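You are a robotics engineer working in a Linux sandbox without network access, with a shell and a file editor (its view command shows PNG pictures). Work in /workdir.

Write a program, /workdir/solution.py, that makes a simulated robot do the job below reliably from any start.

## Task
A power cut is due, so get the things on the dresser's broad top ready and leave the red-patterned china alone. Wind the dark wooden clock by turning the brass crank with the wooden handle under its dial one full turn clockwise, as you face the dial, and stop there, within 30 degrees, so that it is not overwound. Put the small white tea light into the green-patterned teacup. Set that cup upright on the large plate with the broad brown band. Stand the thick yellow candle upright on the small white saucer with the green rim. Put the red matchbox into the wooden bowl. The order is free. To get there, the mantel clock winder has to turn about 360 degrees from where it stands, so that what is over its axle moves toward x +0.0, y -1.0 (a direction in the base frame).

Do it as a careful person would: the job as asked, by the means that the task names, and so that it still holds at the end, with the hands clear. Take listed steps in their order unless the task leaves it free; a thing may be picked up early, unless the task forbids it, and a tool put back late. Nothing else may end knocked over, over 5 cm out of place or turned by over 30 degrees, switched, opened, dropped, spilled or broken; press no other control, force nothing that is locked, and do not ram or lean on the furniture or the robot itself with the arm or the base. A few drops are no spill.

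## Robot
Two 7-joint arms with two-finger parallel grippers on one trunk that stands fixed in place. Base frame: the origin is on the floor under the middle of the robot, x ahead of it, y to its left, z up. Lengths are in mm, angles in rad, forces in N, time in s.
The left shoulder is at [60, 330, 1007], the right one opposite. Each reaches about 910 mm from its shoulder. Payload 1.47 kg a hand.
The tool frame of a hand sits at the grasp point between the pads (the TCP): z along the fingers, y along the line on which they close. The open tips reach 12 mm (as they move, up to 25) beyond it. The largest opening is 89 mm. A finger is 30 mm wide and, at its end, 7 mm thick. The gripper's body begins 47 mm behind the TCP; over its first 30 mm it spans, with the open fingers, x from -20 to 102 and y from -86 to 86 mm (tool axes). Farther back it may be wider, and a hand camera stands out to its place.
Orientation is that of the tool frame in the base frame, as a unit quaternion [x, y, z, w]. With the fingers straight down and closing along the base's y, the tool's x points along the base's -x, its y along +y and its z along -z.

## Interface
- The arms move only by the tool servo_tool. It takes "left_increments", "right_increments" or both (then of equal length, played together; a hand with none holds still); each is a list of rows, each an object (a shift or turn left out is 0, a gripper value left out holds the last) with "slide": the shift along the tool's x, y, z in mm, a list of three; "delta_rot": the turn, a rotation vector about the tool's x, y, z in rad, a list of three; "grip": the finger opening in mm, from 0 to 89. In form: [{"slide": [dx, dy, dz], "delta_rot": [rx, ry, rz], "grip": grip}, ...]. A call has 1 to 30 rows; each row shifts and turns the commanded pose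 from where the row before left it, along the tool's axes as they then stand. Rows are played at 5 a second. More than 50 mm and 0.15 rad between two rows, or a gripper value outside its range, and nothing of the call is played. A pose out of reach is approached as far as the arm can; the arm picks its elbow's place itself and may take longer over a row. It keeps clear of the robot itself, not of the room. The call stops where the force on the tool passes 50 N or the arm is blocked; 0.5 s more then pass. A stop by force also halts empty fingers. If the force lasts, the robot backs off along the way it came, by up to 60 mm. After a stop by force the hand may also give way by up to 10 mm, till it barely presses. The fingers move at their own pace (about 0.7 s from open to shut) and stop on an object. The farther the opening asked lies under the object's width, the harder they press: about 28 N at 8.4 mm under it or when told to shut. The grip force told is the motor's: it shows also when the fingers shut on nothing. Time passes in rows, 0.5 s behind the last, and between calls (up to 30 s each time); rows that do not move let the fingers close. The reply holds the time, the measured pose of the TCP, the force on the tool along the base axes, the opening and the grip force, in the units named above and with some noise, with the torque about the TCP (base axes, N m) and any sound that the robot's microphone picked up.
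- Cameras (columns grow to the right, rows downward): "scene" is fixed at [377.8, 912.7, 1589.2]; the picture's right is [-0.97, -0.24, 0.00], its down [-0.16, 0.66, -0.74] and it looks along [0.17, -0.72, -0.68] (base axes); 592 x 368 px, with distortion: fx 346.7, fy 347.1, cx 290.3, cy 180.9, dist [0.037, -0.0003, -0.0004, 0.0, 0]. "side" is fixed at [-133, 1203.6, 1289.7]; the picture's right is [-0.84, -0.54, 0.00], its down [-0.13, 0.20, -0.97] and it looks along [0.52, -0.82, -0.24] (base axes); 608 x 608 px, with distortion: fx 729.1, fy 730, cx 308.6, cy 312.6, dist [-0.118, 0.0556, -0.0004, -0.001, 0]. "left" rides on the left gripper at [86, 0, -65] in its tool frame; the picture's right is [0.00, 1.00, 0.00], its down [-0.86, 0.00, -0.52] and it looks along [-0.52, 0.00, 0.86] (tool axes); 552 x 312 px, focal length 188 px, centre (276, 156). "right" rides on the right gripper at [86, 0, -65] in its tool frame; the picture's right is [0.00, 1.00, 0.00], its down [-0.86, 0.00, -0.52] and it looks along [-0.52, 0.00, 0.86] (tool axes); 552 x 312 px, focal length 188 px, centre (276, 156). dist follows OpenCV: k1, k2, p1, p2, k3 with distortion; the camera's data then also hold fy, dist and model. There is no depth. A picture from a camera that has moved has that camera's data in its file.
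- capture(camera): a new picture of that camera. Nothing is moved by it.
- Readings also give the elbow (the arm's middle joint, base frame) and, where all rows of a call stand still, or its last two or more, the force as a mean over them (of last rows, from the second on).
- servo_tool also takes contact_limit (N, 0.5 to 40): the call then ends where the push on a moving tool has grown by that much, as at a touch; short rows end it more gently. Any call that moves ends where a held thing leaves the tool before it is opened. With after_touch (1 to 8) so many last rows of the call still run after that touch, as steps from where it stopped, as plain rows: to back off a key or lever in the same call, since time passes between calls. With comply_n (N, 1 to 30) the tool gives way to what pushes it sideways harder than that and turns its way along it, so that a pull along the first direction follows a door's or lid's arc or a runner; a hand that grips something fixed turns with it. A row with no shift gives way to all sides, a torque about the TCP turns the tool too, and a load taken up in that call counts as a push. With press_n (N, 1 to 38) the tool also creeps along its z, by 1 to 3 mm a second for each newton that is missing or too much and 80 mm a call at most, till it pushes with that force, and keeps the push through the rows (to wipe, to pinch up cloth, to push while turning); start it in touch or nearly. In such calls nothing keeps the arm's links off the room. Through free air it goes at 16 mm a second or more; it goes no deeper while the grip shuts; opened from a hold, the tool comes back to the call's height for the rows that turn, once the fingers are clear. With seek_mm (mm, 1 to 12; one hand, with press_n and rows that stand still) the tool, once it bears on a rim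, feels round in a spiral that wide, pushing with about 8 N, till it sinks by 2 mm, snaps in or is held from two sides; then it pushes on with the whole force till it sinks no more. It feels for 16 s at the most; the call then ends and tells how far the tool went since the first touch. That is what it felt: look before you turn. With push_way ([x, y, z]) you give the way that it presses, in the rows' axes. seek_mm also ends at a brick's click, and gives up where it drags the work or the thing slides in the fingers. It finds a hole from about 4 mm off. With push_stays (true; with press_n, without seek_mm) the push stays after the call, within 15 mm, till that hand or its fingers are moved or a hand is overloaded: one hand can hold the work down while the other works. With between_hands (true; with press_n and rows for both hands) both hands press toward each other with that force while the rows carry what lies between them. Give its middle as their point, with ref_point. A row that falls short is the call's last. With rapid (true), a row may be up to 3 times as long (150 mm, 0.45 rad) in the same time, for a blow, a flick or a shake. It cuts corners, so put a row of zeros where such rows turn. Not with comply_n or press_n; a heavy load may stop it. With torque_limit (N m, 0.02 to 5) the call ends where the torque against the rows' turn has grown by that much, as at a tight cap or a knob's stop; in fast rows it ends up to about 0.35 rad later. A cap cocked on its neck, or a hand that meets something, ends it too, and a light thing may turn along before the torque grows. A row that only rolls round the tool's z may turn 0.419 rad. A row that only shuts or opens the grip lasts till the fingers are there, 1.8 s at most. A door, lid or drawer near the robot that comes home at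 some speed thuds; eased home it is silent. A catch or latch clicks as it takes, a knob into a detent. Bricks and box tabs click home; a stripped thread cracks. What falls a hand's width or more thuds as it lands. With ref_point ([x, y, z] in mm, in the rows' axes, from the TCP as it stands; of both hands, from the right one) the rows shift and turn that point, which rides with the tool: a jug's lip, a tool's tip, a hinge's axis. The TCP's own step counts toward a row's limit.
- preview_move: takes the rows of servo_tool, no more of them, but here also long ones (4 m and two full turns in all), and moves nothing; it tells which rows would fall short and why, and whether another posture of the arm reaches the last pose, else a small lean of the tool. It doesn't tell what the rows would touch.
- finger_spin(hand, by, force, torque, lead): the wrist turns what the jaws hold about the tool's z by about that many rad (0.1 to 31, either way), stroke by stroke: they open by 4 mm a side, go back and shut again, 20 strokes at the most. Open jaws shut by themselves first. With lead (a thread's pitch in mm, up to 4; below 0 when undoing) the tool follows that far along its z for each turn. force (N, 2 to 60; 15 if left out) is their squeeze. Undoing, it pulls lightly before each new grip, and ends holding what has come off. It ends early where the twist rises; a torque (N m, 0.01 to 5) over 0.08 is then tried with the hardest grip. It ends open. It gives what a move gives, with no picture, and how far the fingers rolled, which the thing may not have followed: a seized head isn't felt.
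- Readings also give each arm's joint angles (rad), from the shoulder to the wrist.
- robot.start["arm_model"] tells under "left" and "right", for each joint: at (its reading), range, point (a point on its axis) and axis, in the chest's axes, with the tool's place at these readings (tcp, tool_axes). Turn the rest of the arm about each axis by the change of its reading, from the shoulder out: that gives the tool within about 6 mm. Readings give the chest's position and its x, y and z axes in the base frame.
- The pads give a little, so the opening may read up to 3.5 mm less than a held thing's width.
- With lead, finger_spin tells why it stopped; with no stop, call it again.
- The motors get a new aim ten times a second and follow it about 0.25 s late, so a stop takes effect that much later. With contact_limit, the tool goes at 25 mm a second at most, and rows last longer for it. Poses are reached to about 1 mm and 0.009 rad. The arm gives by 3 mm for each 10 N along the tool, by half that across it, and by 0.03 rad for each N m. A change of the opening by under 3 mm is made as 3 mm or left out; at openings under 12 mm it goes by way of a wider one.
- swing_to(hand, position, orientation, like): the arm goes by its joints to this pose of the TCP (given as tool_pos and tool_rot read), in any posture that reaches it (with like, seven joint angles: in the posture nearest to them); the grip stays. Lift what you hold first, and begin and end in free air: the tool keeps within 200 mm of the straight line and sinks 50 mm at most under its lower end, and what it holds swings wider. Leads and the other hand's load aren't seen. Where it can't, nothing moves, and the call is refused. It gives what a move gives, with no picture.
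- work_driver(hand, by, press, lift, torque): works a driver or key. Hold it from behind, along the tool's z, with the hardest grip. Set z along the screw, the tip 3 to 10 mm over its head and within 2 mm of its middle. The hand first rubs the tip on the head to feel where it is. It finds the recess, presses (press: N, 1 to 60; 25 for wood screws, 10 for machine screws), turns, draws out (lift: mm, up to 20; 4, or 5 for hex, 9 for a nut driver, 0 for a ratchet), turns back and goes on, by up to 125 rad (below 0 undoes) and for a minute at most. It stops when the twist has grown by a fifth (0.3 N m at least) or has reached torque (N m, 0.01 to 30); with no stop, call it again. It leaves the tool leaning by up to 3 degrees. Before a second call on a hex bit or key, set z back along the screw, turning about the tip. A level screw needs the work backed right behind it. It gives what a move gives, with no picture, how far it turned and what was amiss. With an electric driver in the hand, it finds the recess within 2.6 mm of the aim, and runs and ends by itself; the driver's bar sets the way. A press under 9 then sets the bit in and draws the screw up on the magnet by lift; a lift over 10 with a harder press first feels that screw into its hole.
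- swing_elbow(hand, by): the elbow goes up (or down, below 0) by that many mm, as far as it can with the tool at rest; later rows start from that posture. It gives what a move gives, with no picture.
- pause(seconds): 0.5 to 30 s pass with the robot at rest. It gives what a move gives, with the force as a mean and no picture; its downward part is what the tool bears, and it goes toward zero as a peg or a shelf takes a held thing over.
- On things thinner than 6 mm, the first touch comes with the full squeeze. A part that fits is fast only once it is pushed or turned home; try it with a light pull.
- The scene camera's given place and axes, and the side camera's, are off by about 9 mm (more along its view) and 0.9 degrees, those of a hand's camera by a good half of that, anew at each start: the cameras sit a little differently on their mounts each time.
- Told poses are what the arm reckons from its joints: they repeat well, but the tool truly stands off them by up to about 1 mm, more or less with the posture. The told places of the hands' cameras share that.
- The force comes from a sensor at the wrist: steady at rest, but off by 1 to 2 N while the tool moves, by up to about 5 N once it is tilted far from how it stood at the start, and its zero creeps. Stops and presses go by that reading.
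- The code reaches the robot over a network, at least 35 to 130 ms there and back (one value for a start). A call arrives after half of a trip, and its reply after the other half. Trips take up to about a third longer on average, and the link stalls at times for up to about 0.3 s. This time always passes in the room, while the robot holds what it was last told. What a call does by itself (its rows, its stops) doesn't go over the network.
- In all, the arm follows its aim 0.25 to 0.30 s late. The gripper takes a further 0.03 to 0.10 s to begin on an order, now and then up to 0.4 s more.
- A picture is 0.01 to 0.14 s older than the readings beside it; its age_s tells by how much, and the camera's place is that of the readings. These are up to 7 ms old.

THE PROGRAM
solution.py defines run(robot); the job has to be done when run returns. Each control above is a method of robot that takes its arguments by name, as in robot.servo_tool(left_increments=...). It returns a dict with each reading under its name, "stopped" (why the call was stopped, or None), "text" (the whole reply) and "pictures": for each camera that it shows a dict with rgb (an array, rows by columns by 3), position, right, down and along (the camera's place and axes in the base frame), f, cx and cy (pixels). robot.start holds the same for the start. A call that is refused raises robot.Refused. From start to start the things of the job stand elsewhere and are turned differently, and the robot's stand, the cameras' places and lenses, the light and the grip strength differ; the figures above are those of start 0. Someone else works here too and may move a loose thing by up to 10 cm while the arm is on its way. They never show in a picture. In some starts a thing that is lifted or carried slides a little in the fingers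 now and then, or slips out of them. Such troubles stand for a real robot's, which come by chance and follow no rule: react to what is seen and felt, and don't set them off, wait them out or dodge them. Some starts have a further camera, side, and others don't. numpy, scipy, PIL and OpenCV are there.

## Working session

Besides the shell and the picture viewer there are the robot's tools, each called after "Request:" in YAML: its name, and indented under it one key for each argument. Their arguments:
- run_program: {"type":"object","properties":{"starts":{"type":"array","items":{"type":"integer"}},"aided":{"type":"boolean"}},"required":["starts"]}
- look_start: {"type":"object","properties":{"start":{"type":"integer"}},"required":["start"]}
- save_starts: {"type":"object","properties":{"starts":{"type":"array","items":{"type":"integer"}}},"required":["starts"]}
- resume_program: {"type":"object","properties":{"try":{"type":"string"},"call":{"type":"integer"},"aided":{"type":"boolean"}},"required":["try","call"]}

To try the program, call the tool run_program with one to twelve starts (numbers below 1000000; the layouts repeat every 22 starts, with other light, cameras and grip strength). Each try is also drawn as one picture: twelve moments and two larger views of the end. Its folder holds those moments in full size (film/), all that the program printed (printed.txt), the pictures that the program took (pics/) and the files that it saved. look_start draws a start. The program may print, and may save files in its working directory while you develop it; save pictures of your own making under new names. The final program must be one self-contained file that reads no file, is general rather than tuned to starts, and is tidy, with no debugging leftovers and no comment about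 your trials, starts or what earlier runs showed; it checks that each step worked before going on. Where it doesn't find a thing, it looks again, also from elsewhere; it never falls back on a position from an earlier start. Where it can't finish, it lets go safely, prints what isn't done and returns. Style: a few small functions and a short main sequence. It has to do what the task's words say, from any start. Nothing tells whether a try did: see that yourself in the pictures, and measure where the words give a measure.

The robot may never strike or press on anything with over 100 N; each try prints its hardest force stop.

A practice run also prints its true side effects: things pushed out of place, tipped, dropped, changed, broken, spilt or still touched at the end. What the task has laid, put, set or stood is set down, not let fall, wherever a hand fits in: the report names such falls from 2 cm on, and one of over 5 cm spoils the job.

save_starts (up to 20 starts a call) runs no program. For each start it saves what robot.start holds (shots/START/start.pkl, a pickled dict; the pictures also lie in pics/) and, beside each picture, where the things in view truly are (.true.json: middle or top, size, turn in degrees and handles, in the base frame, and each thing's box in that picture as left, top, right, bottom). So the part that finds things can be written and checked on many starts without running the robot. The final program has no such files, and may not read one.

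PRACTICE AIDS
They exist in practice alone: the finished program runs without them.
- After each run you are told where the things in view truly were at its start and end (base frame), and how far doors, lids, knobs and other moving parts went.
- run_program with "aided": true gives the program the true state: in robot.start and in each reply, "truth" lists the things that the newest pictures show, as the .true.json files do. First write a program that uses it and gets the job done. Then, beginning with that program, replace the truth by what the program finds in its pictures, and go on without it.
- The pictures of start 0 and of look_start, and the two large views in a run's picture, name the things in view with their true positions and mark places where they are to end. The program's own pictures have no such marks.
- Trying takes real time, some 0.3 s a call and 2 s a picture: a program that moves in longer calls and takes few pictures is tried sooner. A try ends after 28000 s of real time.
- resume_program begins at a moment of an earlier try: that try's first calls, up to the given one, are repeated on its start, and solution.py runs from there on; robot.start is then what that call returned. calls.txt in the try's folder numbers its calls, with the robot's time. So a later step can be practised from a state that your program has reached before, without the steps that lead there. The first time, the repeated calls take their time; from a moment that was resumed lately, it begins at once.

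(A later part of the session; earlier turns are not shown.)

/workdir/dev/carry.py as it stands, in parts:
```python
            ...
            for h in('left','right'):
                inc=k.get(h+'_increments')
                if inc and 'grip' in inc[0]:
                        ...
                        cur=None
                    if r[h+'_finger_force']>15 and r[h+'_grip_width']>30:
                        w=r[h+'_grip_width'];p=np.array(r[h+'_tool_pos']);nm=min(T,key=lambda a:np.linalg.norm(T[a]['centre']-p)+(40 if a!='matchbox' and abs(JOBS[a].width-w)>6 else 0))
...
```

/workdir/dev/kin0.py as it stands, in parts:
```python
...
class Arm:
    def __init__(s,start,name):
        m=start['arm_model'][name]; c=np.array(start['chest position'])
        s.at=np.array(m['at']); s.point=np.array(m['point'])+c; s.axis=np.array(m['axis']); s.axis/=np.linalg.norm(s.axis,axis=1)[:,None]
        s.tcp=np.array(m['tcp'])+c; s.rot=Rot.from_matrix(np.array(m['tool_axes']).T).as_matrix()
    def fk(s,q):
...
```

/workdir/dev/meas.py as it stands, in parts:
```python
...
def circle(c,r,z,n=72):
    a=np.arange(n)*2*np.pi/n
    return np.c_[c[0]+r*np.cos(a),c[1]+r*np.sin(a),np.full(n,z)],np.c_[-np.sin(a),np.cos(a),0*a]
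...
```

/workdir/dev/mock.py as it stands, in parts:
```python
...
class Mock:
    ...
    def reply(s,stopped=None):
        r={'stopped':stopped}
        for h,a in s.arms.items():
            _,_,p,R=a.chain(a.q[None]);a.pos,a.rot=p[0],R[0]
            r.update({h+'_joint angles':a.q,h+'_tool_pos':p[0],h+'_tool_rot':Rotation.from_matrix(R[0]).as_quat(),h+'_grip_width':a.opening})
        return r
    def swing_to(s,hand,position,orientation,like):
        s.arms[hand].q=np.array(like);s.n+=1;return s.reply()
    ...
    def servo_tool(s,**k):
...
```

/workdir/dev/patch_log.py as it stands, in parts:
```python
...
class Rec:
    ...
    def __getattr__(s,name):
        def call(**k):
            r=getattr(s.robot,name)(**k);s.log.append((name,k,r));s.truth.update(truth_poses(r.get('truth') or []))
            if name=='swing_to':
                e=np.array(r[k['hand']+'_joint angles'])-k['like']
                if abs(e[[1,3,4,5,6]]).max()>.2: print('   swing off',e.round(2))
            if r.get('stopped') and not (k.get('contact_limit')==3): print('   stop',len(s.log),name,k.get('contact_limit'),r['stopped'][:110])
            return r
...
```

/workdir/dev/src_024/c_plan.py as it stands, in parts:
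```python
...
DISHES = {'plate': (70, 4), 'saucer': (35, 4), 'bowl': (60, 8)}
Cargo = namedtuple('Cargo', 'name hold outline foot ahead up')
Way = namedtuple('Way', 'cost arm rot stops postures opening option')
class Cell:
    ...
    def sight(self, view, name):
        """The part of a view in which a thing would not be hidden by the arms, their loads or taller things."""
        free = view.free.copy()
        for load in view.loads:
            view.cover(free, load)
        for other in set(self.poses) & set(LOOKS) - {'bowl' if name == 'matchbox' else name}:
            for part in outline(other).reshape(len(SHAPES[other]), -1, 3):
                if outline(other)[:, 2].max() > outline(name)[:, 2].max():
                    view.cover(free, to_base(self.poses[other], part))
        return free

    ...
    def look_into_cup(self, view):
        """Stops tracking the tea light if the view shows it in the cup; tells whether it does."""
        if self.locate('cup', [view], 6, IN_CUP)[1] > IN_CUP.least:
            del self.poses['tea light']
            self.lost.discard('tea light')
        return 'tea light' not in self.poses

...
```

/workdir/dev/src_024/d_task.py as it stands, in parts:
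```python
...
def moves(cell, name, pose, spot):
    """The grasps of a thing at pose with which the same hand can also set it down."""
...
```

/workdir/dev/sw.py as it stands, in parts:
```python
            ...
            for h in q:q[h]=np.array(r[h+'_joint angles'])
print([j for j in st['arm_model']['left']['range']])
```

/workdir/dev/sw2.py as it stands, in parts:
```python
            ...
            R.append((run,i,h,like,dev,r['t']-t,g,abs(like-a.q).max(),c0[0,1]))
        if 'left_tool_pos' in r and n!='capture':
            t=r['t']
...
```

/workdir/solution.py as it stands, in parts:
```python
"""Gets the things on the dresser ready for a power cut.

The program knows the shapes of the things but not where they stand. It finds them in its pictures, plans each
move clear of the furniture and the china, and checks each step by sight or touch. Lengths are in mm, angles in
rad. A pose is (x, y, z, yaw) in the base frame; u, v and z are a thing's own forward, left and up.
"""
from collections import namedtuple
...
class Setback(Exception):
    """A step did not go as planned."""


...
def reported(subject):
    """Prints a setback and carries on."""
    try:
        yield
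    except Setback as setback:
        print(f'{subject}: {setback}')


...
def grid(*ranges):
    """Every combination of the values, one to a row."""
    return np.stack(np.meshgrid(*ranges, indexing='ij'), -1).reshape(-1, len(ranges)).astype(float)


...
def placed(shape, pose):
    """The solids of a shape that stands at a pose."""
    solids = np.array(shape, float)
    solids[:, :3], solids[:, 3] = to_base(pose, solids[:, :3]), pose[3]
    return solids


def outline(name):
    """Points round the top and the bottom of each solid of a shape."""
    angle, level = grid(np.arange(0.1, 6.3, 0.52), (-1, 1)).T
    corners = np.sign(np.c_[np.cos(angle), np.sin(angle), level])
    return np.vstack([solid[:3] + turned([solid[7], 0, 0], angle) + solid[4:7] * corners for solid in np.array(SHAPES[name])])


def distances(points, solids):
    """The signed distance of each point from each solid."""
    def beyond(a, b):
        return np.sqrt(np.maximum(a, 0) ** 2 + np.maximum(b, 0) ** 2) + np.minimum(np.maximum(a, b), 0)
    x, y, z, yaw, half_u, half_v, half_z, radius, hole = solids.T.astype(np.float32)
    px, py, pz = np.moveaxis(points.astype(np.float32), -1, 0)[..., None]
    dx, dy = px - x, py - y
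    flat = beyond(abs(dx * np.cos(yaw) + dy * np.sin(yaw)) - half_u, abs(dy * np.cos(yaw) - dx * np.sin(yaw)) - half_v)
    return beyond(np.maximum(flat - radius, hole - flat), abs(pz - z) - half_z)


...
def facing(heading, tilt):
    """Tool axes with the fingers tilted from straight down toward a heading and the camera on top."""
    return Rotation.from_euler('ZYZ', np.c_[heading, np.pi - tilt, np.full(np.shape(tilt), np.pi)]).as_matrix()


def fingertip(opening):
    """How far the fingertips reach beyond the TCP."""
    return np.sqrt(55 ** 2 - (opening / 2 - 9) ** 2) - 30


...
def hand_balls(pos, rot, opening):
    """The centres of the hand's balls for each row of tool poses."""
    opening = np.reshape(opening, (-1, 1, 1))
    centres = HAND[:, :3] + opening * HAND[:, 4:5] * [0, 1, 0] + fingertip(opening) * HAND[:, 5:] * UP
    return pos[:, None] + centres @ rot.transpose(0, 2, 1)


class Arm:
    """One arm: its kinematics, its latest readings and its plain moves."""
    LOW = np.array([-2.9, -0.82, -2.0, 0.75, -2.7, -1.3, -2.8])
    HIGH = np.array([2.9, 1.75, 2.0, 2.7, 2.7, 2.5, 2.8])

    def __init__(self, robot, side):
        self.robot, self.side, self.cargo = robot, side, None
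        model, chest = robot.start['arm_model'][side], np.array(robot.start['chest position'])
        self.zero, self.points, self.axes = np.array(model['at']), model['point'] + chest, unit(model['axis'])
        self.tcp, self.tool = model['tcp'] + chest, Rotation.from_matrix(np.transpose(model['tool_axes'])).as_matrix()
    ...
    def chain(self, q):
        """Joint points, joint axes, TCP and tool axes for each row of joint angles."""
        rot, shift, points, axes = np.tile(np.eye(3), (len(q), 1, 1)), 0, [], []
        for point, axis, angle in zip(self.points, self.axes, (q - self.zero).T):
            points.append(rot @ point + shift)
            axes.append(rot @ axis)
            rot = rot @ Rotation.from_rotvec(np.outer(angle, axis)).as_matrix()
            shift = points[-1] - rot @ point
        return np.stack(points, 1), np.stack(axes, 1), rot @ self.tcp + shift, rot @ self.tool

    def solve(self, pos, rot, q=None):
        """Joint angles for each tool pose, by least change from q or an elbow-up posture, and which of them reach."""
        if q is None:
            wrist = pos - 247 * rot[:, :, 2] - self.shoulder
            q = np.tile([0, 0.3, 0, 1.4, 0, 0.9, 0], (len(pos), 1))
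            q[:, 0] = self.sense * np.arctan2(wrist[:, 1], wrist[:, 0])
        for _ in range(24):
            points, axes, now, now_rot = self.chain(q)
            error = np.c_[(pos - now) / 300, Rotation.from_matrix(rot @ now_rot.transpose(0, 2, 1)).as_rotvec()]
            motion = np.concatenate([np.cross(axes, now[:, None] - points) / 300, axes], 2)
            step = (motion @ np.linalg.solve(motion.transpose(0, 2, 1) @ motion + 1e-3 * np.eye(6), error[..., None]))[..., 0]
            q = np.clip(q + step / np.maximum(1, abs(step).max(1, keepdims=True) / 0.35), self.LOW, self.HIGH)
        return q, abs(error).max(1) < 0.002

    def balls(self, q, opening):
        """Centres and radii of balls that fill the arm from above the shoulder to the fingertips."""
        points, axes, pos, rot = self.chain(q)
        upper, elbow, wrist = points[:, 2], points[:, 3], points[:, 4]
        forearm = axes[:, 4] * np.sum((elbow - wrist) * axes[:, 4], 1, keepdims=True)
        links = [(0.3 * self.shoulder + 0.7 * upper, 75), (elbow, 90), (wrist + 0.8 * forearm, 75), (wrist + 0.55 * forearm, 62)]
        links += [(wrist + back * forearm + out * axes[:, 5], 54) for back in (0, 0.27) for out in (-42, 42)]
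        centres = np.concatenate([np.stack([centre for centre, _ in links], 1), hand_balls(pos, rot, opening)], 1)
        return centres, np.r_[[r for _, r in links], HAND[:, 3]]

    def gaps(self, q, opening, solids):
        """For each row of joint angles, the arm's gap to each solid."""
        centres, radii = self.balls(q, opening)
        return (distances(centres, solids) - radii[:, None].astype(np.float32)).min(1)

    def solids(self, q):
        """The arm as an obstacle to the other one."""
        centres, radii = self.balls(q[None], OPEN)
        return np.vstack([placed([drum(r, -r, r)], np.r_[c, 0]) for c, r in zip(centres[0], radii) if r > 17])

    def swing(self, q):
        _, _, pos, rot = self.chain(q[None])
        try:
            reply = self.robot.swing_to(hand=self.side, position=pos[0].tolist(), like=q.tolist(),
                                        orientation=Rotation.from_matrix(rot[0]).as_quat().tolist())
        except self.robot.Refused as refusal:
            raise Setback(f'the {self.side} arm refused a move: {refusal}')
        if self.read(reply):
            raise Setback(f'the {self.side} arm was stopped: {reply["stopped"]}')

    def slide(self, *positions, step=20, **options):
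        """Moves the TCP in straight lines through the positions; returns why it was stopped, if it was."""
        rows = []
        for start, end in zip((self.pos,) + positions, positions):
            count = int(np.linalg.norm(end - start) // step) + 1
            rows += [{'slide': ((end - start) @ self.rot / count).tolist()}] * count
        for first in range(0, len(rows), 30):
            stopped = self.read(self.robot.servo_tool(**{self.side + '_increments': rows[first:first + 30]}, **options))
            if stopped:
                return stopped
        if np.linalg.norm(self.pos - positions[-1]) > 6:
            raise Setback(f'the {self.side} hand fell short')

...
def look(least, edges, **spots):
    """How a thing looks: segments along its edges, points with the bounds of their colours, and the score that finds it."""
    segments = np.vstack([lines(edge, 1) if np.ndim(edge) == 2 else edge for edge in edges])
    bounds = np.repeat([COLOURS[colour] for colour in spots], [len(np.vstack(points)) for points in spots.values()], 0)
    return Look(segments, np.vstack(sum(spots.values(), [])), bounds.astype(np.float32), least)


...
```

```bash
cd /workdir && cat > src/a_geom.py <<'EOF'
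"""Gets the things on the dresser ready for a power cut.

The program knows the shapes of the things but not where they stand. It finds them in its pictures, plans each
move clear of the furniture and the china, and checks each step by sight or touch. Lengths are in mm, angles in
rad. A pose is (x, y, z, yaw) in the base frame; u, v and z are a thing's own forward, left and up.
"""
from collections import namedtuple
from contextlib import contextmanager, suppress
from itertools import islice

import cv2
import numpy as np
from scipy.optimize import least_squares
from scipy.spatial.transform import Rotation

TOP = 900.0  # height of the dresser's top
OPEN = 89.0  # widest opening of the fingers
CRANK, HANDLE, AXLE = 30, 12.5, 74  # the crank's length, its handle's radius and its axle's height over the top
UP = np.array([0.0, 0.0, 1.0])
RANDOM = np.random.default_rng(0)


class Setback(Exception):
    """A step did not go as planned."""


@contextmanager
def reported(subject):
    """Prints a setback and carries on."""
    try:
        yield
    except Setback as setback:
        print(f'{subject}: {setback}')


# ---------------------------------------------------------------- shapes

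def block(u0, u1, v0, v1, z0, z1):
    """A solid is a row: middle, yaw, half sizes, a radius added all round and the radius of an upright hole."""
    return [(u0 + u1) / 2, (v0 + v1) / 2, (z0 + z1) / 2, 0, (u1 - u0) / 2, (v1 - v0) / 2, (z1 - z0) / 2, 0, -1e4]


def drum(radius, z0, z1, hole=-1e4):
    return [0, 0, (z0 + z1) / 2, 0, 0, 0, (z1 - z0) / 2, radius, hole]


# The dresser's wood as the cameras see it, and the robot's own trunk.
WOOD = [block(6, 540, -500, 500, -25, 0), block(26, 535, -480, 480, -TOP, -25), block(260, 535, -485, 485, 0, 1000)]
TRUNK = [block(-150, 150, -460, 460, 0, 740), block(-150, -90, -30, 30, 0, 1500),
         block(-200, -40, -100, 100, 1430, 1700)]

# What the arms keep clear of. The clutter stands in for things whose places are not known.
SHAPES = {
    'dresser': [block(0, 540, -500, 500, -60, 0), block(-25, 540, -500, 500, -TOP, -60),
                block(250, 540, 459, 495, 0, 600), block(250, 540, -495, -459, 0, 600),
                block(520, 600, -500, 500, 0, 600), block(309, 540, -500, 500, 247, 280),
                block(350, 540, -500, 500, 280, 345), block(215, 540, -500, 500, 535, 1200),
                block(-200, 600, 680, 1500, -TOP, 1200), block(240, 600, -1500, -560, -TOP, 1200)],
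    'clock': [block(-17, 113, -153, 153, 0, 22), block(-2, 102, -92, 92, 0, 246)],
    'crank': [block(-100, 0, -44, 44, 30, 118)],
    'vase': [drum(40, 0, 182)],
    'plate': [drum(105, 0, 17)],
    'saucer': [drum(56, 0, 11)],
    'bowl': [drum(78, 25, 48, 68), drum(74, 0, 25, 55)],
    'cup': [drum(38, 0, 57, 35), block(30, 64, -7, 7, 12, 56)],
    'candle': [drum(30, 0, 98)],
    'matchbox': [block(-30, 30, -19, 19, 0, 16)],
    'tea light': [drum(19, 0, 22)],
    'clutter': [block(-90, 540, -500, 500, 0, 246)],
}


def unit(vectors):
    return np.asarray(vectors, float) / np.linalg.norm(vectors, axis=-1, keepdims=True)


def wrap(angle):
    return (angle + np.pi) % (2 * np.pi) - np.pi


def grid(*ranges):
    """Every combination of the values, one to a row."""
    return np.stack(np.meshgrid(*ranges, indexing='ij'), -1).reshape(-1, len(ranges)).astype(float)


def batches(rows, size):
    return np.array_split(rows, len(rows) // size + 1)


def turned(points, yaw):
    u, v, z = np.moveaxis(np.asarray(points, float), -1, 0)
    return np.stack(np.broadcast_arrays(u * np.cos(yaw) - v * np.sin(yaw), u * np.sin(yaw) + v * np.cos(yaw), z), -1)


def to_base(pose, points):
    return pose[..., :3] + turned(points, pose[..., 3])


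def to_own(pose, points):
    return turned(points - pose[..., :3], -pose[..., 3])


def placed(shape, pose):
    """The solids of a shape that stands at a pose."""
    solids = np.array(shape, float)
    solids[:, :3], solids[:, 3] = to_base(pose, solids[:, :3]), pose[3]
    return solids


def outline(name):
    """Points round the top and the bottom of each solid of a shape."""
    angle, level = grid(np.arange(0.1, 6.3, 0.52), (-1, 1)).T
    corners = np.sign(np.c_[np.cos(angle), np.sin(angle), level])
    return np.vstack([solid[:3] + turned([solid[7], 0, 0], angle) + solid[4:7] * corners
                      for solid in np.array(SHAPES[name])])


def distances(points, solids):
    """The signed distance of each point from each solid."""
    def beyond(a, b):
        return np.sqrt(np.maximum(a, 0) ** 2 + np.maximum(b, 0) ** 2) + np.minimum(np.maximum(a, b), 0)

    x, y, z, yaw, half_u, half_v, half_z, radius, hole = solids.T.astype(np.float32)
    px, py, pz = np.moveaxis(points.astype(np.float32), -1, 0)[..., None]
    dx, dy, cos, sin = px - x, py - y, np.cos(yaw), np.sin(yaw)
    flat = beyond(abs(dx * cos + dy * sin) - half_u, abs(dy * cos - dx * sin) - half_v)
    return beyond(np.maximum(flat - radius, hole - flat), abs(pz - z) - half_z)


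# ---------------------------------------------------------------- arms

def facing(heading, tilt):
    """Tool axes with the fingers tilted from straight down toward a heading and the camera on top."""
    return Rotation.from_euler('ZYZ', np.c_[heading, np.pi - tilt, np.full(np.shape(tilt), np.pi)]).as_matrix()


def fingertip(opening):
    """How far the fingertips reach beyond the TCP."""
    return np.sqrt(55 ** 2 - (opening / 2 - 9) ** 2) - 30


# Balls that fill the hand: x, y, z and radius in the tool frame, and how y and z follow the opening and the tips.
FINGER = [(10.5, 3.5, -4, 5), (10.5, 4, -15, 5.5), (9.5, 5.5, -27, 7), (7, 10, -43, 10.5), (6, 24, -60, 12)]
HAND_SIDE = [(sign * x, y, z, r, 0.5, 1) for x, y, z, r in FINGER for sign in (-1, 1)]
HAND_SIDE += [(0, 42, -66, 21, 0.25, 0), (0, 28, -70, 26, 0, 0), (0, 20, -110, 35, 0, 0)]
HAND_MIDDLE = [(0, 0, -68, 23, 0, 0), (0, 0, -150, 45, 0, 0), (0, 0, -200, 47, 0, 0), (0, 0, -250, 52, 0, 0),
               (-48, 0, -105, 30, 0, 0), (92, 0, -77, 24, 0, 0), (58, 0, -104, 15, 0, 0)]
HAND = np.vstack([HAND_SIDE, np.multiply(HAND_SIDE, [1, -1, 1, 1, -1, 1]), HAND_MIDDLE])


def hand_balls(pos, rot, opening):
    """The centres of the hand's balls for each row of tool poses."""
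    opening = np.reshape(opening, (-1, 1, 1))
    centres = HAND[:, :3] + opening * HAND[:, 4:5] * [0, 1, 0] + fingertip(opening) * HAND[:, 5:] * UP
    return pos[:, None] + centres @ rot.transpose(0, 2, 1)


# A held thing: the hand's (tilt, width) on it, then its outline, foot, forward and up in the tool frame.
Cargo = namedtuple('Cargo', 'name hold outline foot ahead up')


class Arm:
    """One arm: its kinematics, its latest readings and its plain moves."""
    LOW = np.array([-2.9, -0.82, -2.0, 0.75, -2.7, -1.3, -2.8])
    HIGH = np.array([2.9, 1.75, 2.0, 2.7, 2.7, 2.5, 2.8])

    def __init__(self, robot, side):
        self.robot, self.side, self.cargo = robot, side, None
        model, chest = robot.start['arm_model'][side], np.array(robot.start['chest position'])
        self.zero, self.points, self.axes = np.array(model['at']), model['point'] + chest, unit(model['axis'])
        self.tcp, self.tool = model['tcp'] + chest, Rotation.from_matrix(np.transpose(model['tool_axes'])).as_matrix()
        self.shoulder, self.sense = self.points[0], np.sign(self.axes[0, 2])
        self.read(robot.start)

    def read(self, reply):
        """Notes the readings of a reply; returns why the call was stopped, if it was."""
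        self.q = np.array(reply[self.side + '_joint angles'])
        self.pos = np.array(reply[self.side + '_tool_pos'])
        self.rot = Rotation.from_quat(reply[self.side + '_tool_rot']).as_matrix()
        self.opening = min(reply[self.side + '_grip_width'], OPEN)
        return reply.get('stopped')

    def chain(self, q):
        """Joint points, joint axes, TCP and tool axes for each row of joint angles."""
        rot, shift, points, axes = np.tile(np.eye(3), (len(q), 1, 1)), 0, [], []
        for point, axis, angle in zip(self.points, self.axes, (q - self.zero).T):
            points.append(rot @ point + shift)
            axes.append(rot @ axis)
            rot = rot @ Rotation.from_rotvec(np.outer(angle, axis)).as_matrix()
            shift = points[-1] - rot @ point
        return np.stack(points, 1), np.stack(axes, 1), rot @ self.tcp + shift, rot @ self.tool

    def solve(self, pos, rot, q=None):
        """Joint angles for each tool pose, by least change from q or an elbow-up posture, and which of them reach."""
        if q is None:
            wrist = pos - 247 * rot[:, :, 2] - self.shoulder
            q = np.tile([0, 0.3, 0, 1.4, 0, 0.9, 0], (len(pos), 1))
            q[:, 0] = self.sense * np.arctan2(wrist[:, 1], wrist[:, 0])
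        for _ in range(24):
            points, axes, now, now_rot = self.chain(q)
            error = np.c_[(pos - now) / 300, Rotation.from_matrix(rot @ now_rot.transpose(0, 2, 1)).as_rotvec()]
            motion = np.concatenate([np.cross(axes, now[:, None] - points) / 300, axes], 2)
            damped = motion.transpose(0, 2, 1) @ motion + 1e-3 * np.eye(6)
            step = (motion @ np.linalg.solve(damped, error[..., None]))[..., 0]
            q = np.clip(q + step / np.maximum(1, abs(step).max(1, keepdims=True) / 0.35), self.LOW, self.HIGH)
        return q, abs(error).max(1) < 0.002

    def balls(self, q, opening):
        """Centres and radii of balls that fill the arm from above the shoulder to the fingertips."""
        points, axes, pos, rot = self.chain(q)
        upper, elbow, wrist = points[:, 2], points[:, 3], points[:, 4]
        forearm = axes[:, 4] * np.sum((elbow - wrist) * axes[:, 4], 1, keepdims=True)
        links = [(0.3 * self.shoulder + 0.7 * upper, 75), (elbow, 90)]
        links += [(wrist + 0.8 * forearm, 75), (wrist + 0.55 * forearm, 62)]
        links += [(wrist + back * forearm + out * axes[:, 5], 54) for back in (0, 0.27) for out in (-42, 42)]
        centres, radii = zip(*links)
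        return np.concatenate([np.stack(centres, 1), hand_balls(pos, rot, opening)], 1), np.r_[radii, HAND[:, 3]]

    def gaps(self, q, opening, solids):
        """For each row of joint angles, the arm's gap to each solid."""
        centres, radii = self.balls(q, opening)
        return (distances(centres, solids) - radii[:, None].astype(np.float32)).min(1)

    def solids(self, q):
        """The arm as an obstacle to the other one."""
        centres, radii = self.balls(q[None], OPEN)
        return np.vstack([placed([drum(r, -r, r)], np.r_[c, 0]) for c, r in zip(centres[0], radii) if r > 17])

    def swing(self, q):
        _, _, pos, rot = self.chain(q[None])
        try:
            reply = self.robot.swing_to(hand=self.side, position=pos[0].tolist(), like=q.tolist(),
                                        orientation=Rotation.from_matrix(rot[0]).as_quat().tolist())
        except self.robot.Refused as refusal:
            raise Setback(f'the {self.side} arm refused a move: {refusal}')
        if self.read(reply):
            raise Setback(f'the {self.side} arm was stopped: {reply["stopped"]}')

    def play(self, rows, **options):
        return self.read(self.robot.servo_tool(**{self.side + '_increments': rows}, **options))

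    def slide(self, *positions, step=20, **options):
        """Moves the TCP in straight lines through the positions; returns why it was stopped, if it was."""
        rows = []
        for start, end in zip((self.pos,) + positions, positions):
            count = int(np.linalg.norm(end - start) // step) + 1
            rows += [{'slide': ((end - start) @ self.rot / count).tolist()}] * count
        for first in range(0, len(rows), 30):
            if stopped := self.play(rows[first:first + 30], **options):
                return stopped
        if np.linalg.norm(self.pos - positions[-1]) > 6:
            raise Setback(f'the {self.side} hand fell short')

    def grip(self, opening):
        if abs(opening - self.opening) > 1:
            self.play([{'grip': float(np.clip(opening, 0, OPEN))}])

    def holds(self):
        return self.opening > self.cargo.hold[1] - 8

    def cargo_pose(self):
        ahead = self.rot @ self.cargo.ahead
        return np.r_[self.pos + self.rot @ self.cargo.foot, np.arctan2(ahead[1], ahead[0])]
EOF
cat > src/b_see.py <<'EOF'


# ---------------------------------------------------------------- pictures

def sample(image, pixels):
    """The image's values at a table of pixels; zero outside it."""
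    parts = batches(np.ascontiguousarray(pixels.clip(-9, 9999), np.float32), 30000)
    return np.concatenate([cv2.remap(image, part, None, cv2.INTER_LINEAR) for part in parts])


def lines(corners, count):
    """Short segments along a chain of corners, so many to each side."""
    points = np.linspace(np.array(corners)[:-1], np.array(corners)[1:], count + 1, axis=1)
    return np.stack([points[:, :-1], points[:, 1:]], 2).reshape(-1, 2, 3)


def edge_map(light):
    """For each pixel, twice the direction of the image's slope, as a vector that nears length 1 on a clear edge."""
    slope = cv2.Sobel(light, -1, 1, 0) + 1j * cv2.Sobel(light, -1, 0, 1)
    turn = ((2 * slope - slope.mean(2, keepdims=True)) ** 2).mean(2) / 64
    turn /= np.sqrt(abs(turn) + 1e-9) * (np.sqrt(abs(turn)) + 0.04)
    return np.dstack([turn.real, turn.imag]).astype(np.float32)


class Camera:
    """A hand camera, with how far it sits off its told place and axes."""
    FINGER = [(15, 7.6, -12), (15, 7.6, -1.2), (15, 0.8, -1.2), (-15, 0.8, -1.2), (-15, 0.6, -28)]
    OFFSETS = grid(np.arange(-15, 16), np.arange(-15, 16), np.arange(-22, 23))
    PIVOT = np.array([0, 35, 92])

    def __init__(self, arm, picture):
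        self.arm, self.woods, self.votes, self.offset, self.tilt = arm, [], 0, np.zeros(3), np.eye(3)
        self.mount = (picture['position'] - arm.pos) @ arm.rot
        self.axes = np.array([picture[name] for name in ('right', 'down', 'along')]) @ arm.rot

    def learn(self, lens, brightness):
        """Improves the offset by where a picture shows the edges of the dark fingers."""
        finger = lines(self.FINGER, 4) + [0, self.arm.opening / 2, fingertip(self.arm.opening)]
        segments = np.vstack([finger, finger[:, ::-1] * [1, -1, 1]])
        seen = ((segments - self.mount) @ self.axes.T - self.OFFSETS[:, None, None]) @ lens.T
        start, end = np.moveaxis(seen[..., :2] / seen[..., 2:], 2, 0)
        middle, across = (start + end) / 2, 1.2 * unit(end - start)[..., ::-1] * [-1, 1]
        contrast = sample(brightness, middle + across) - sample(brightness, middle - across)
        self.votes = self.votes + np.tanh(contrast).mean(1)
        self.offset = self.OFFSETS[self.votes.argmax()]


class View:
    """An undistorted picture with its camera's pose, as maps of wood, colours, edges and what the arms leave free."""

    def __init__(self, picture, arms, camera=None):
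        self.camera, self.told = camera, np.array(picture['position'])
        self.told_axes = np.array([picture[name] for name in ('right', 'down', 'along')])
        fx, fy = picture['f'], picture.get('fy', picture['f'])
        self.lens = np.array([[fx, 0, picture['cx']], [0, fy, picture['cy']], [0, 0, 1]])
        rgb = cv2.undistort(picture['rgb'], self.lens, np.array(picture.get('dist', [0.0] * 5))).astype(np.float32)
        light = np.log(cv2.GaussianBlur(rgb, (0, 0), 0.9) + 6)
        if camera and not camera.arm.cargo:
            camera.learn(self.lens, light.mean(2))
        self.free = self.unhidden(arms, rgb.sum(2) > 0)
        self.loads = [arm.pos + arm.cargo.outline @ arm.rot.T for arm in arms if arm.cargo]
        self.wood, self.colour = self.tints(light, camera.woods if camera else [])
        self.edges = edge_map(light)

    def tints(self, light, woods):
        """How like wood each pixel is, and its colour set against the wood in this camera's first pictures."""
        colour = light @ np.array([[-1, 2, -1], [-1, 0, 1], [1 / 3, 1 / 3, 1 / 3]], np.float32).T
        redness = cv2.GaussianBlur(colour[..., :2] @ np.float32([-0.75, -0.25]), (0, 0), 0.8)
        usual = np.median(np.r_[redness[redness > 0.22], 0.4])
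        wood = colour[(abs(redness - usual) < 0.05) & (self.free > 0)]
        woods.append(np.median(wood if len(wood) else colour.reshape(-1, 3), 0))
        return np.clip((redness - usual + 0.13) / 0.05, -1, 1), colour - np.median(woods[:7], 0)

    def unhidden(self, arms, free):
        """Clears from a mask what the arms hide."""
        free = free.astype(np.float32)
        for arm in arms:
            centres, radii = arm.balls(arm.q[None], arm.opening)
            for pixel, depth, radius in zip(*self.project(centres[0]), radii + 4):
                if depth > radius + 20:
                    cv2.circle(free, pixel.round().astype(int), int(radius * self.lens[0, 0] / depth), 0, -1)
        return free

    def cover(self, mask, points):
        """Clears from a mask what the hull of these points hides."""
        pixels, depth = self.project(points)
        if depth.min() > 15:
            hull = cv2.convexHull(pixels.round().astype(np.int32))
            cv2.polylines(cv2.fillConvexPoly(mask, hull, 0), [hull], True, 0, 5)

    @property
    def centre(self):
        if not self.camera:
            return self.told
        return self.told + Camera.PIVOT @ self.told_axes + (self.camera.offset - Camera.PIVOT) @ self.axes

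    @property
    def axes(self):
        return self.camera.tilt @ self.told_axes if self.camera else self.told_axes

    def project(self, points):
        """The pixels and depths of points."""
        seen = (points - self.centre) @ (self.lens @ self.axes).T
        return seen[..., :2] / np.maximum(seen[..., 2:], 1e-3), seen[..., 2]

    def rays(self, pixels):
        return np.c_[pixels, np.ones(len(pixels))] @ np.linalg.inv(self.lens @ self.axes).T

    def match(self, segments, spots, bounds, free):
        """Scores rows of segments and spots, up to 1 each for edges and for colours; also gives the share in sight."""
        start, end = np.moveaxis(self.project(segments)[0], 2, 0)
        x, y = np.moveaxis(unit(end - start + 1e-6), -1, 0)
        middle, pixels = (start + end) / 2, self.project(spots)[0]
        edges, colour = sample(self.edges, middle), sample(self.colour, pixels)
        along = edges[..., 0] * (y * y - x * x) - 2 * edges[..., 1] * x * y
        alike = (np.minimum(colour - bounds[:, 0], bounds[:, 1] - colour).min(2) / 0.05).clip(-1, 1)
        seen, shown = sample(free, middle), sample(free, pixels)
        score = (along * seen).mean(1) / (seen.mean(1) + 0.15) + (alike * shown).mean(1) / (shown.mean(1) + 0.02)
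        return score, seen.mean(1)


# ---------------------------------------------------------------- how the things look

def ring(radius, z, count=24, arc=np.pi):
    """Points round an upright axis, within an arc either way from the side that faces the camera."""
    return turned([-radius, 0, z], np.linspace(-arc, arc, count + 1))


def oblong(half_u, half_v, z, u=0):
    return lines([(u + a * half_u, b * half_v, z) for a, b in ((1, 1), (1, -1), (-1, -1), (-1, 1), (1, 1))], 5)


def arch(radius, u, count=16, arc=np.pi):
    """Points round the axis of the clock's dial, within an arc either way from the top."""
    return ring(radius, 0, count, arc)[:, ::-1] * [1, 1, -1] + [u, 0, 159.5]


# Lower and upper bounds of yellowness, paleness and brightness, each as a log ratio to that of the dresser's wood.
COLOURS = {
    'white': [(-0.05, 0.38, -0.8), (0.29, 9, 9)],
    'shiny': [(-0.1, 0.3, 0), (0.27, 9, 9)],
    'tan': [(0.07, -0.25, -0.6), (0.38, 0.55, 9)],
    'yellow': [(0.36, -9, -1.2), (9, 0.42, 9)],
    'red': [(-9, -9, -0.9), (-0.16, 0.55, 9)],
    'dark': [(-0.5, -0.05, -9), (0.05, 9, 0.1)],
    'dull': [(-9, -9, -9), (9, 9, 0.5)],
    'not_white': [(-9, -9, -9), (9, 0.48, 9)],
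    'not_green': [(-9, -9, -9), (0.29, 9, 9)],
}
Look = namedtuple('Look', 'segments spots bounds least')


def appearance(least, edges, **spots):
    """A look: segments along a thing's edges, points with the bounds of their colours, and the score that finds it."""
    segments = np.vstack([lines(edge, 1) if np.ndim(edge) == 2 else edge for edge in edges])
    points = [np.vstack(each) for each in spots.values()]
    bounds = np.repeat([COLOURS[colour] for colour in spots], [len(each) for each in points], 0)
    return Look(segments, np.vstack(points), bounds.astype(np.float32), least)


CLOCK_FOOT = lines([(-7, -152, 0), (-7, 152, 0)], 8)
LOOKS = {
    'clock': appearance(
        0.2, [oblong(57, 152, 22, 50), CLOCK_FOOT, arch(69, -1, 24)] +
        [arch(88, u, 12, 1.5) - 3.5 * UP for u in (0, 100)],
        dark=[grid(range(5, 100, 15), (-135, -115, 115, 135), [22])] +
        [arch(80, u, 10, 1.5) for u in range(10, 100, 20)]),
    'plate': appearance(
        1.0, [ring(105.8, 13.4), ring(99, 12), ring(66.5, 6.7)],
        white=[ring(25, 7, 5), ring(55, 7, 8)], tan=[ring(80, 10, 12)]),
    'bowl': appearance(
        1.3, [ring(75, 47.5, 40), ring(69.5, 12)],
        dull=[ring(64, 30, 16)]),
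    'candle': appearance(
        1.0, [ring(28.9, 89)] + [lines([(-4, v, 5), (-4, v, 85)], 6) for v in (-30, 30)],
        yellow=[ring(22, z, 6) for z in (5, 45, 85)]),
    'cup': appearance(
        1.3, [ring(38.6, 56.5, 32)],
        white=[ring(35.5, 55, 16), ring(18, 15, 6)], not_green=[ring(41.5, 56, 16)]),
    'saucer': appearance(
        1.2, [ring(56.3, 7, 32), ring(50, 7, 16)],
        white=[ring(42, 6, 12)]),
    'matchbox': appearance(
        1.15, [oblong(30, 18.5, 16), oblong(24, 11, 16)],
        red=[oblong(27, 15, 16)[:, 0]], white=[grid((-16, 0, 16), (-7, 7), [16])]),
    'tea light': appearance(
        1.38, [ring(18.6, 14.5, 20)],
        white=[ring(12, 14, 8)], not_white=[ring(32, 8, 8)]),
    'vase': appearance(
        1.2, [ring(26, 0, 6, 1.3), ring(26.5, 126, 14)] +
        [lines([(0, 28 * v, 8), (0, 32 * v, 35), (0, 29 * v, 62)], 2) for v in (-1, 1)],
        white=[ring(12, z, 5) for z in (15, 35, 55, 75)],
        not_white=[grid([0], (-48, 48), (10, 30, 50)), grid([0], (-42, 42), (100, 125)), grid([0], (-8, 0, 8), [150])]),
}
CLOCK_FACE = appearance(
    1.2, [arch(69, -1, 32), lines([(60, -152, 22), (-7, -152, 22), (-7, 152, 22), (60, 152, 22)], 5), CLOCK_FOOT],
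    white=[arch(30, 0, 8), arch(55, 0, 12)], dull=[arch(79, 0, 12)])
CUP_HANDLE = appearance(
    0.9, [lines([(41, v, 50), (52, v, 52), (60, v, 46)], 3) for v in (-3, 3)],
    shiny=[[(44, 0, 50), (48, 0, 51), (52, 0, 50), (56, 0, 48), (59, 0, 44)]])
IN_CUP = appearance(1.45, [ring(18.6, 19.5, 20)], white=[ring(12, 19, 8)])

# The score that glare may cost a thing, and the yaws to try for those that are not round.
GLARE = {'tea light': 0.3, 'plate': 0.3, 'matchbox': 0.25, 'cup': 0.12}
YAWS = {'clock': np.arange(-0.5, 0.51, 0.1), 'matchbox': np.arange(0, np.pi, 0.26)}


# ---------------------------------------------------------------- fitting

def climb(score, start, steps, rounds):
    """The best values near start and their score, by a grid search that narrows."""
    steps = np.array(steps, float)
    pattern = grid(*[(0, -1, 1, -2, 2) if step else (0,) for step in steps])
    for _ in range(rounds):
        tries = start + pattern * steps
        scores = score(tries)
        start, steps = tries[scores.argmax()], steps / 2
    return start, scores.max()


def search(score, poses, steps):
    """The best pose: the best few of many rough poses, well apart, are each refined."""
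    scores, found = np.concatenate([score(part) for part in batches(poses, 2000)]), []
    for _ in range(4):
        start = poses[scores.argmax()]
        found.append(climb(score, start, np.divide(steps, 2), 4))
        scores[(abs(poses - start) <= 2.5 * np.array(steps) + [0, 0, 99, 0]).all(1)] = -np.inf
    return max(found, key=lambda each: each[1])[0]


def fit(look, poses, views, masks, round_thing=False):
    """How well a thing at each pose explains the views, the near ones most. A round one faces each camera."""
    total, weights = 0, 1e-6
    for view, free in zip(views, masks):
        away = poses[:, :3] - view.centre
        faced = np.c_[poses[:, :3], np.arctan2(away[:, 1], away[:, 0])] if round_thing else poses
        segments, spots = to_base(faced[:, None, None], look.segments), to_base(faced[:, None], look.spots)
        score, seen = view.match(segments, spots, look.bounds, free)
        weight = seen * (400 / np.linalg.norm(away, axis=1)) ** 3
        total, weights = total + weight * score, weights + weight
    return total / weights


def handle_at(angle, u):
    """A point on the crank handle's axis, in the clock's frame; the angle runs clockwise from the bottom."""
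    return np.stack(np.broadcast_arrays(u, CRANK * np.sin(angle), AXLE - CRANK * np.cos(angle)), -1)


def crank_fit(view, clock, angles):
    """How well the crank's wooden handle at each angle, its sides and its round end, explains a view."""
    axis = to_base(clock, handle_at(angles[:, None], np.linspace(-24, -83, 8)))
    across, end = unit(np.cross(turned([1, 0, 0], clock[3]), axis - view.centre)), axis[:, -1:]
    arc, side = np.linspace(0, np.pi, 15)[:, None], across * np.linspace(6, HANDLE, 8)[:, None]
    cap = HANDLE * (np.cos(arc) * across[:, -1:] + np.sin(arc) * unit(np.cross(across[:, -1:], end - view.centre)))
    edge = np.concatenate([axis + side, end + cap[:, 1:-1], (axis - side)[:, ::-1]], 1)
    spots = np.concatenate([axis + 0.6 * side, axis, axis - 0.6 * side, end + 0.7 * cap], 1)
    return view.match(np.stack([edge[:, :-1], edge[:, 1:]], 2), spots, np.array([COLOURS['tan']]), view.free)[0]


def dresser_score(views, count, band):
    """Scores dresser poses by how well their outline matches the wood in the views, within a band round its edge."""
    origins, rays, wood = [], [], []
    for view in views:
        rows, columns = np.nonzero((abs(cv2.blur(np.sign(view.wood), (band, band))) < 0.99) & (view.free > 0))
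        chosen = RANDOM.integers(len(rows), size=min(len(rows), count // len(views)))
        rays.append(view.rays(np.c_[columns, rows][chosen]))
        origins.append(np.tile(view.centre, (len(chosen), 1)))
        wood.append(view.wood[rows, columns][chosen])
    origins, rays, wood = np.vstack(origins), np.vstack(rays), np.concatenate(wood)

    def hits(poses):
        start, way = to_own(poses[:, None], origins), turned(rays, -poses[:, 3:]) + 1e-9
        middle = [(np.array(box[:3]) - start) / way for box in WOOD]
        half = [np.array(box[4:7]) / abs(way) for box in WOOD]
        return np.any([np.maximum((m - h).max(2), 0) < (m + h).min(2) for m, h in zip(middle, half)], 0)

    return lambda poses: np.concatenate([hits(part) @ wood for part in batches(poses, 300)])


def find_dresser(views, pose=None):
    """The pose of the middle of the dresser's front edge, sought all round the robot or refined from a rough one."""
    if pose is None:
        places = grid(np.arange(350, 800, 75), np.arange(-750, 751, 75), [TOP], np.radians(np.arange(-120, 121, 12)))
        poses = np.c_[turned(places[:, :3], places[:, 3]), places[:, 3]]
        score = dresser_score(views, 900, 301)
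        starts = poses[np.argsort(-score(poses))[:5]]
        pose, _ = max((climb(score, start, (40, 40, 0, 0.1), 3) for start in starts), key=lambda found: found[1])
    return climb(dresser_score(views, 9000, 25), pose, (16, 16, 0, 0.02), 5)[0]
EOF
awk 'length>120{print FILENAME": "FNR": "length}' src/a_geom.py src/b_see.py
```

```text
(no output)
```

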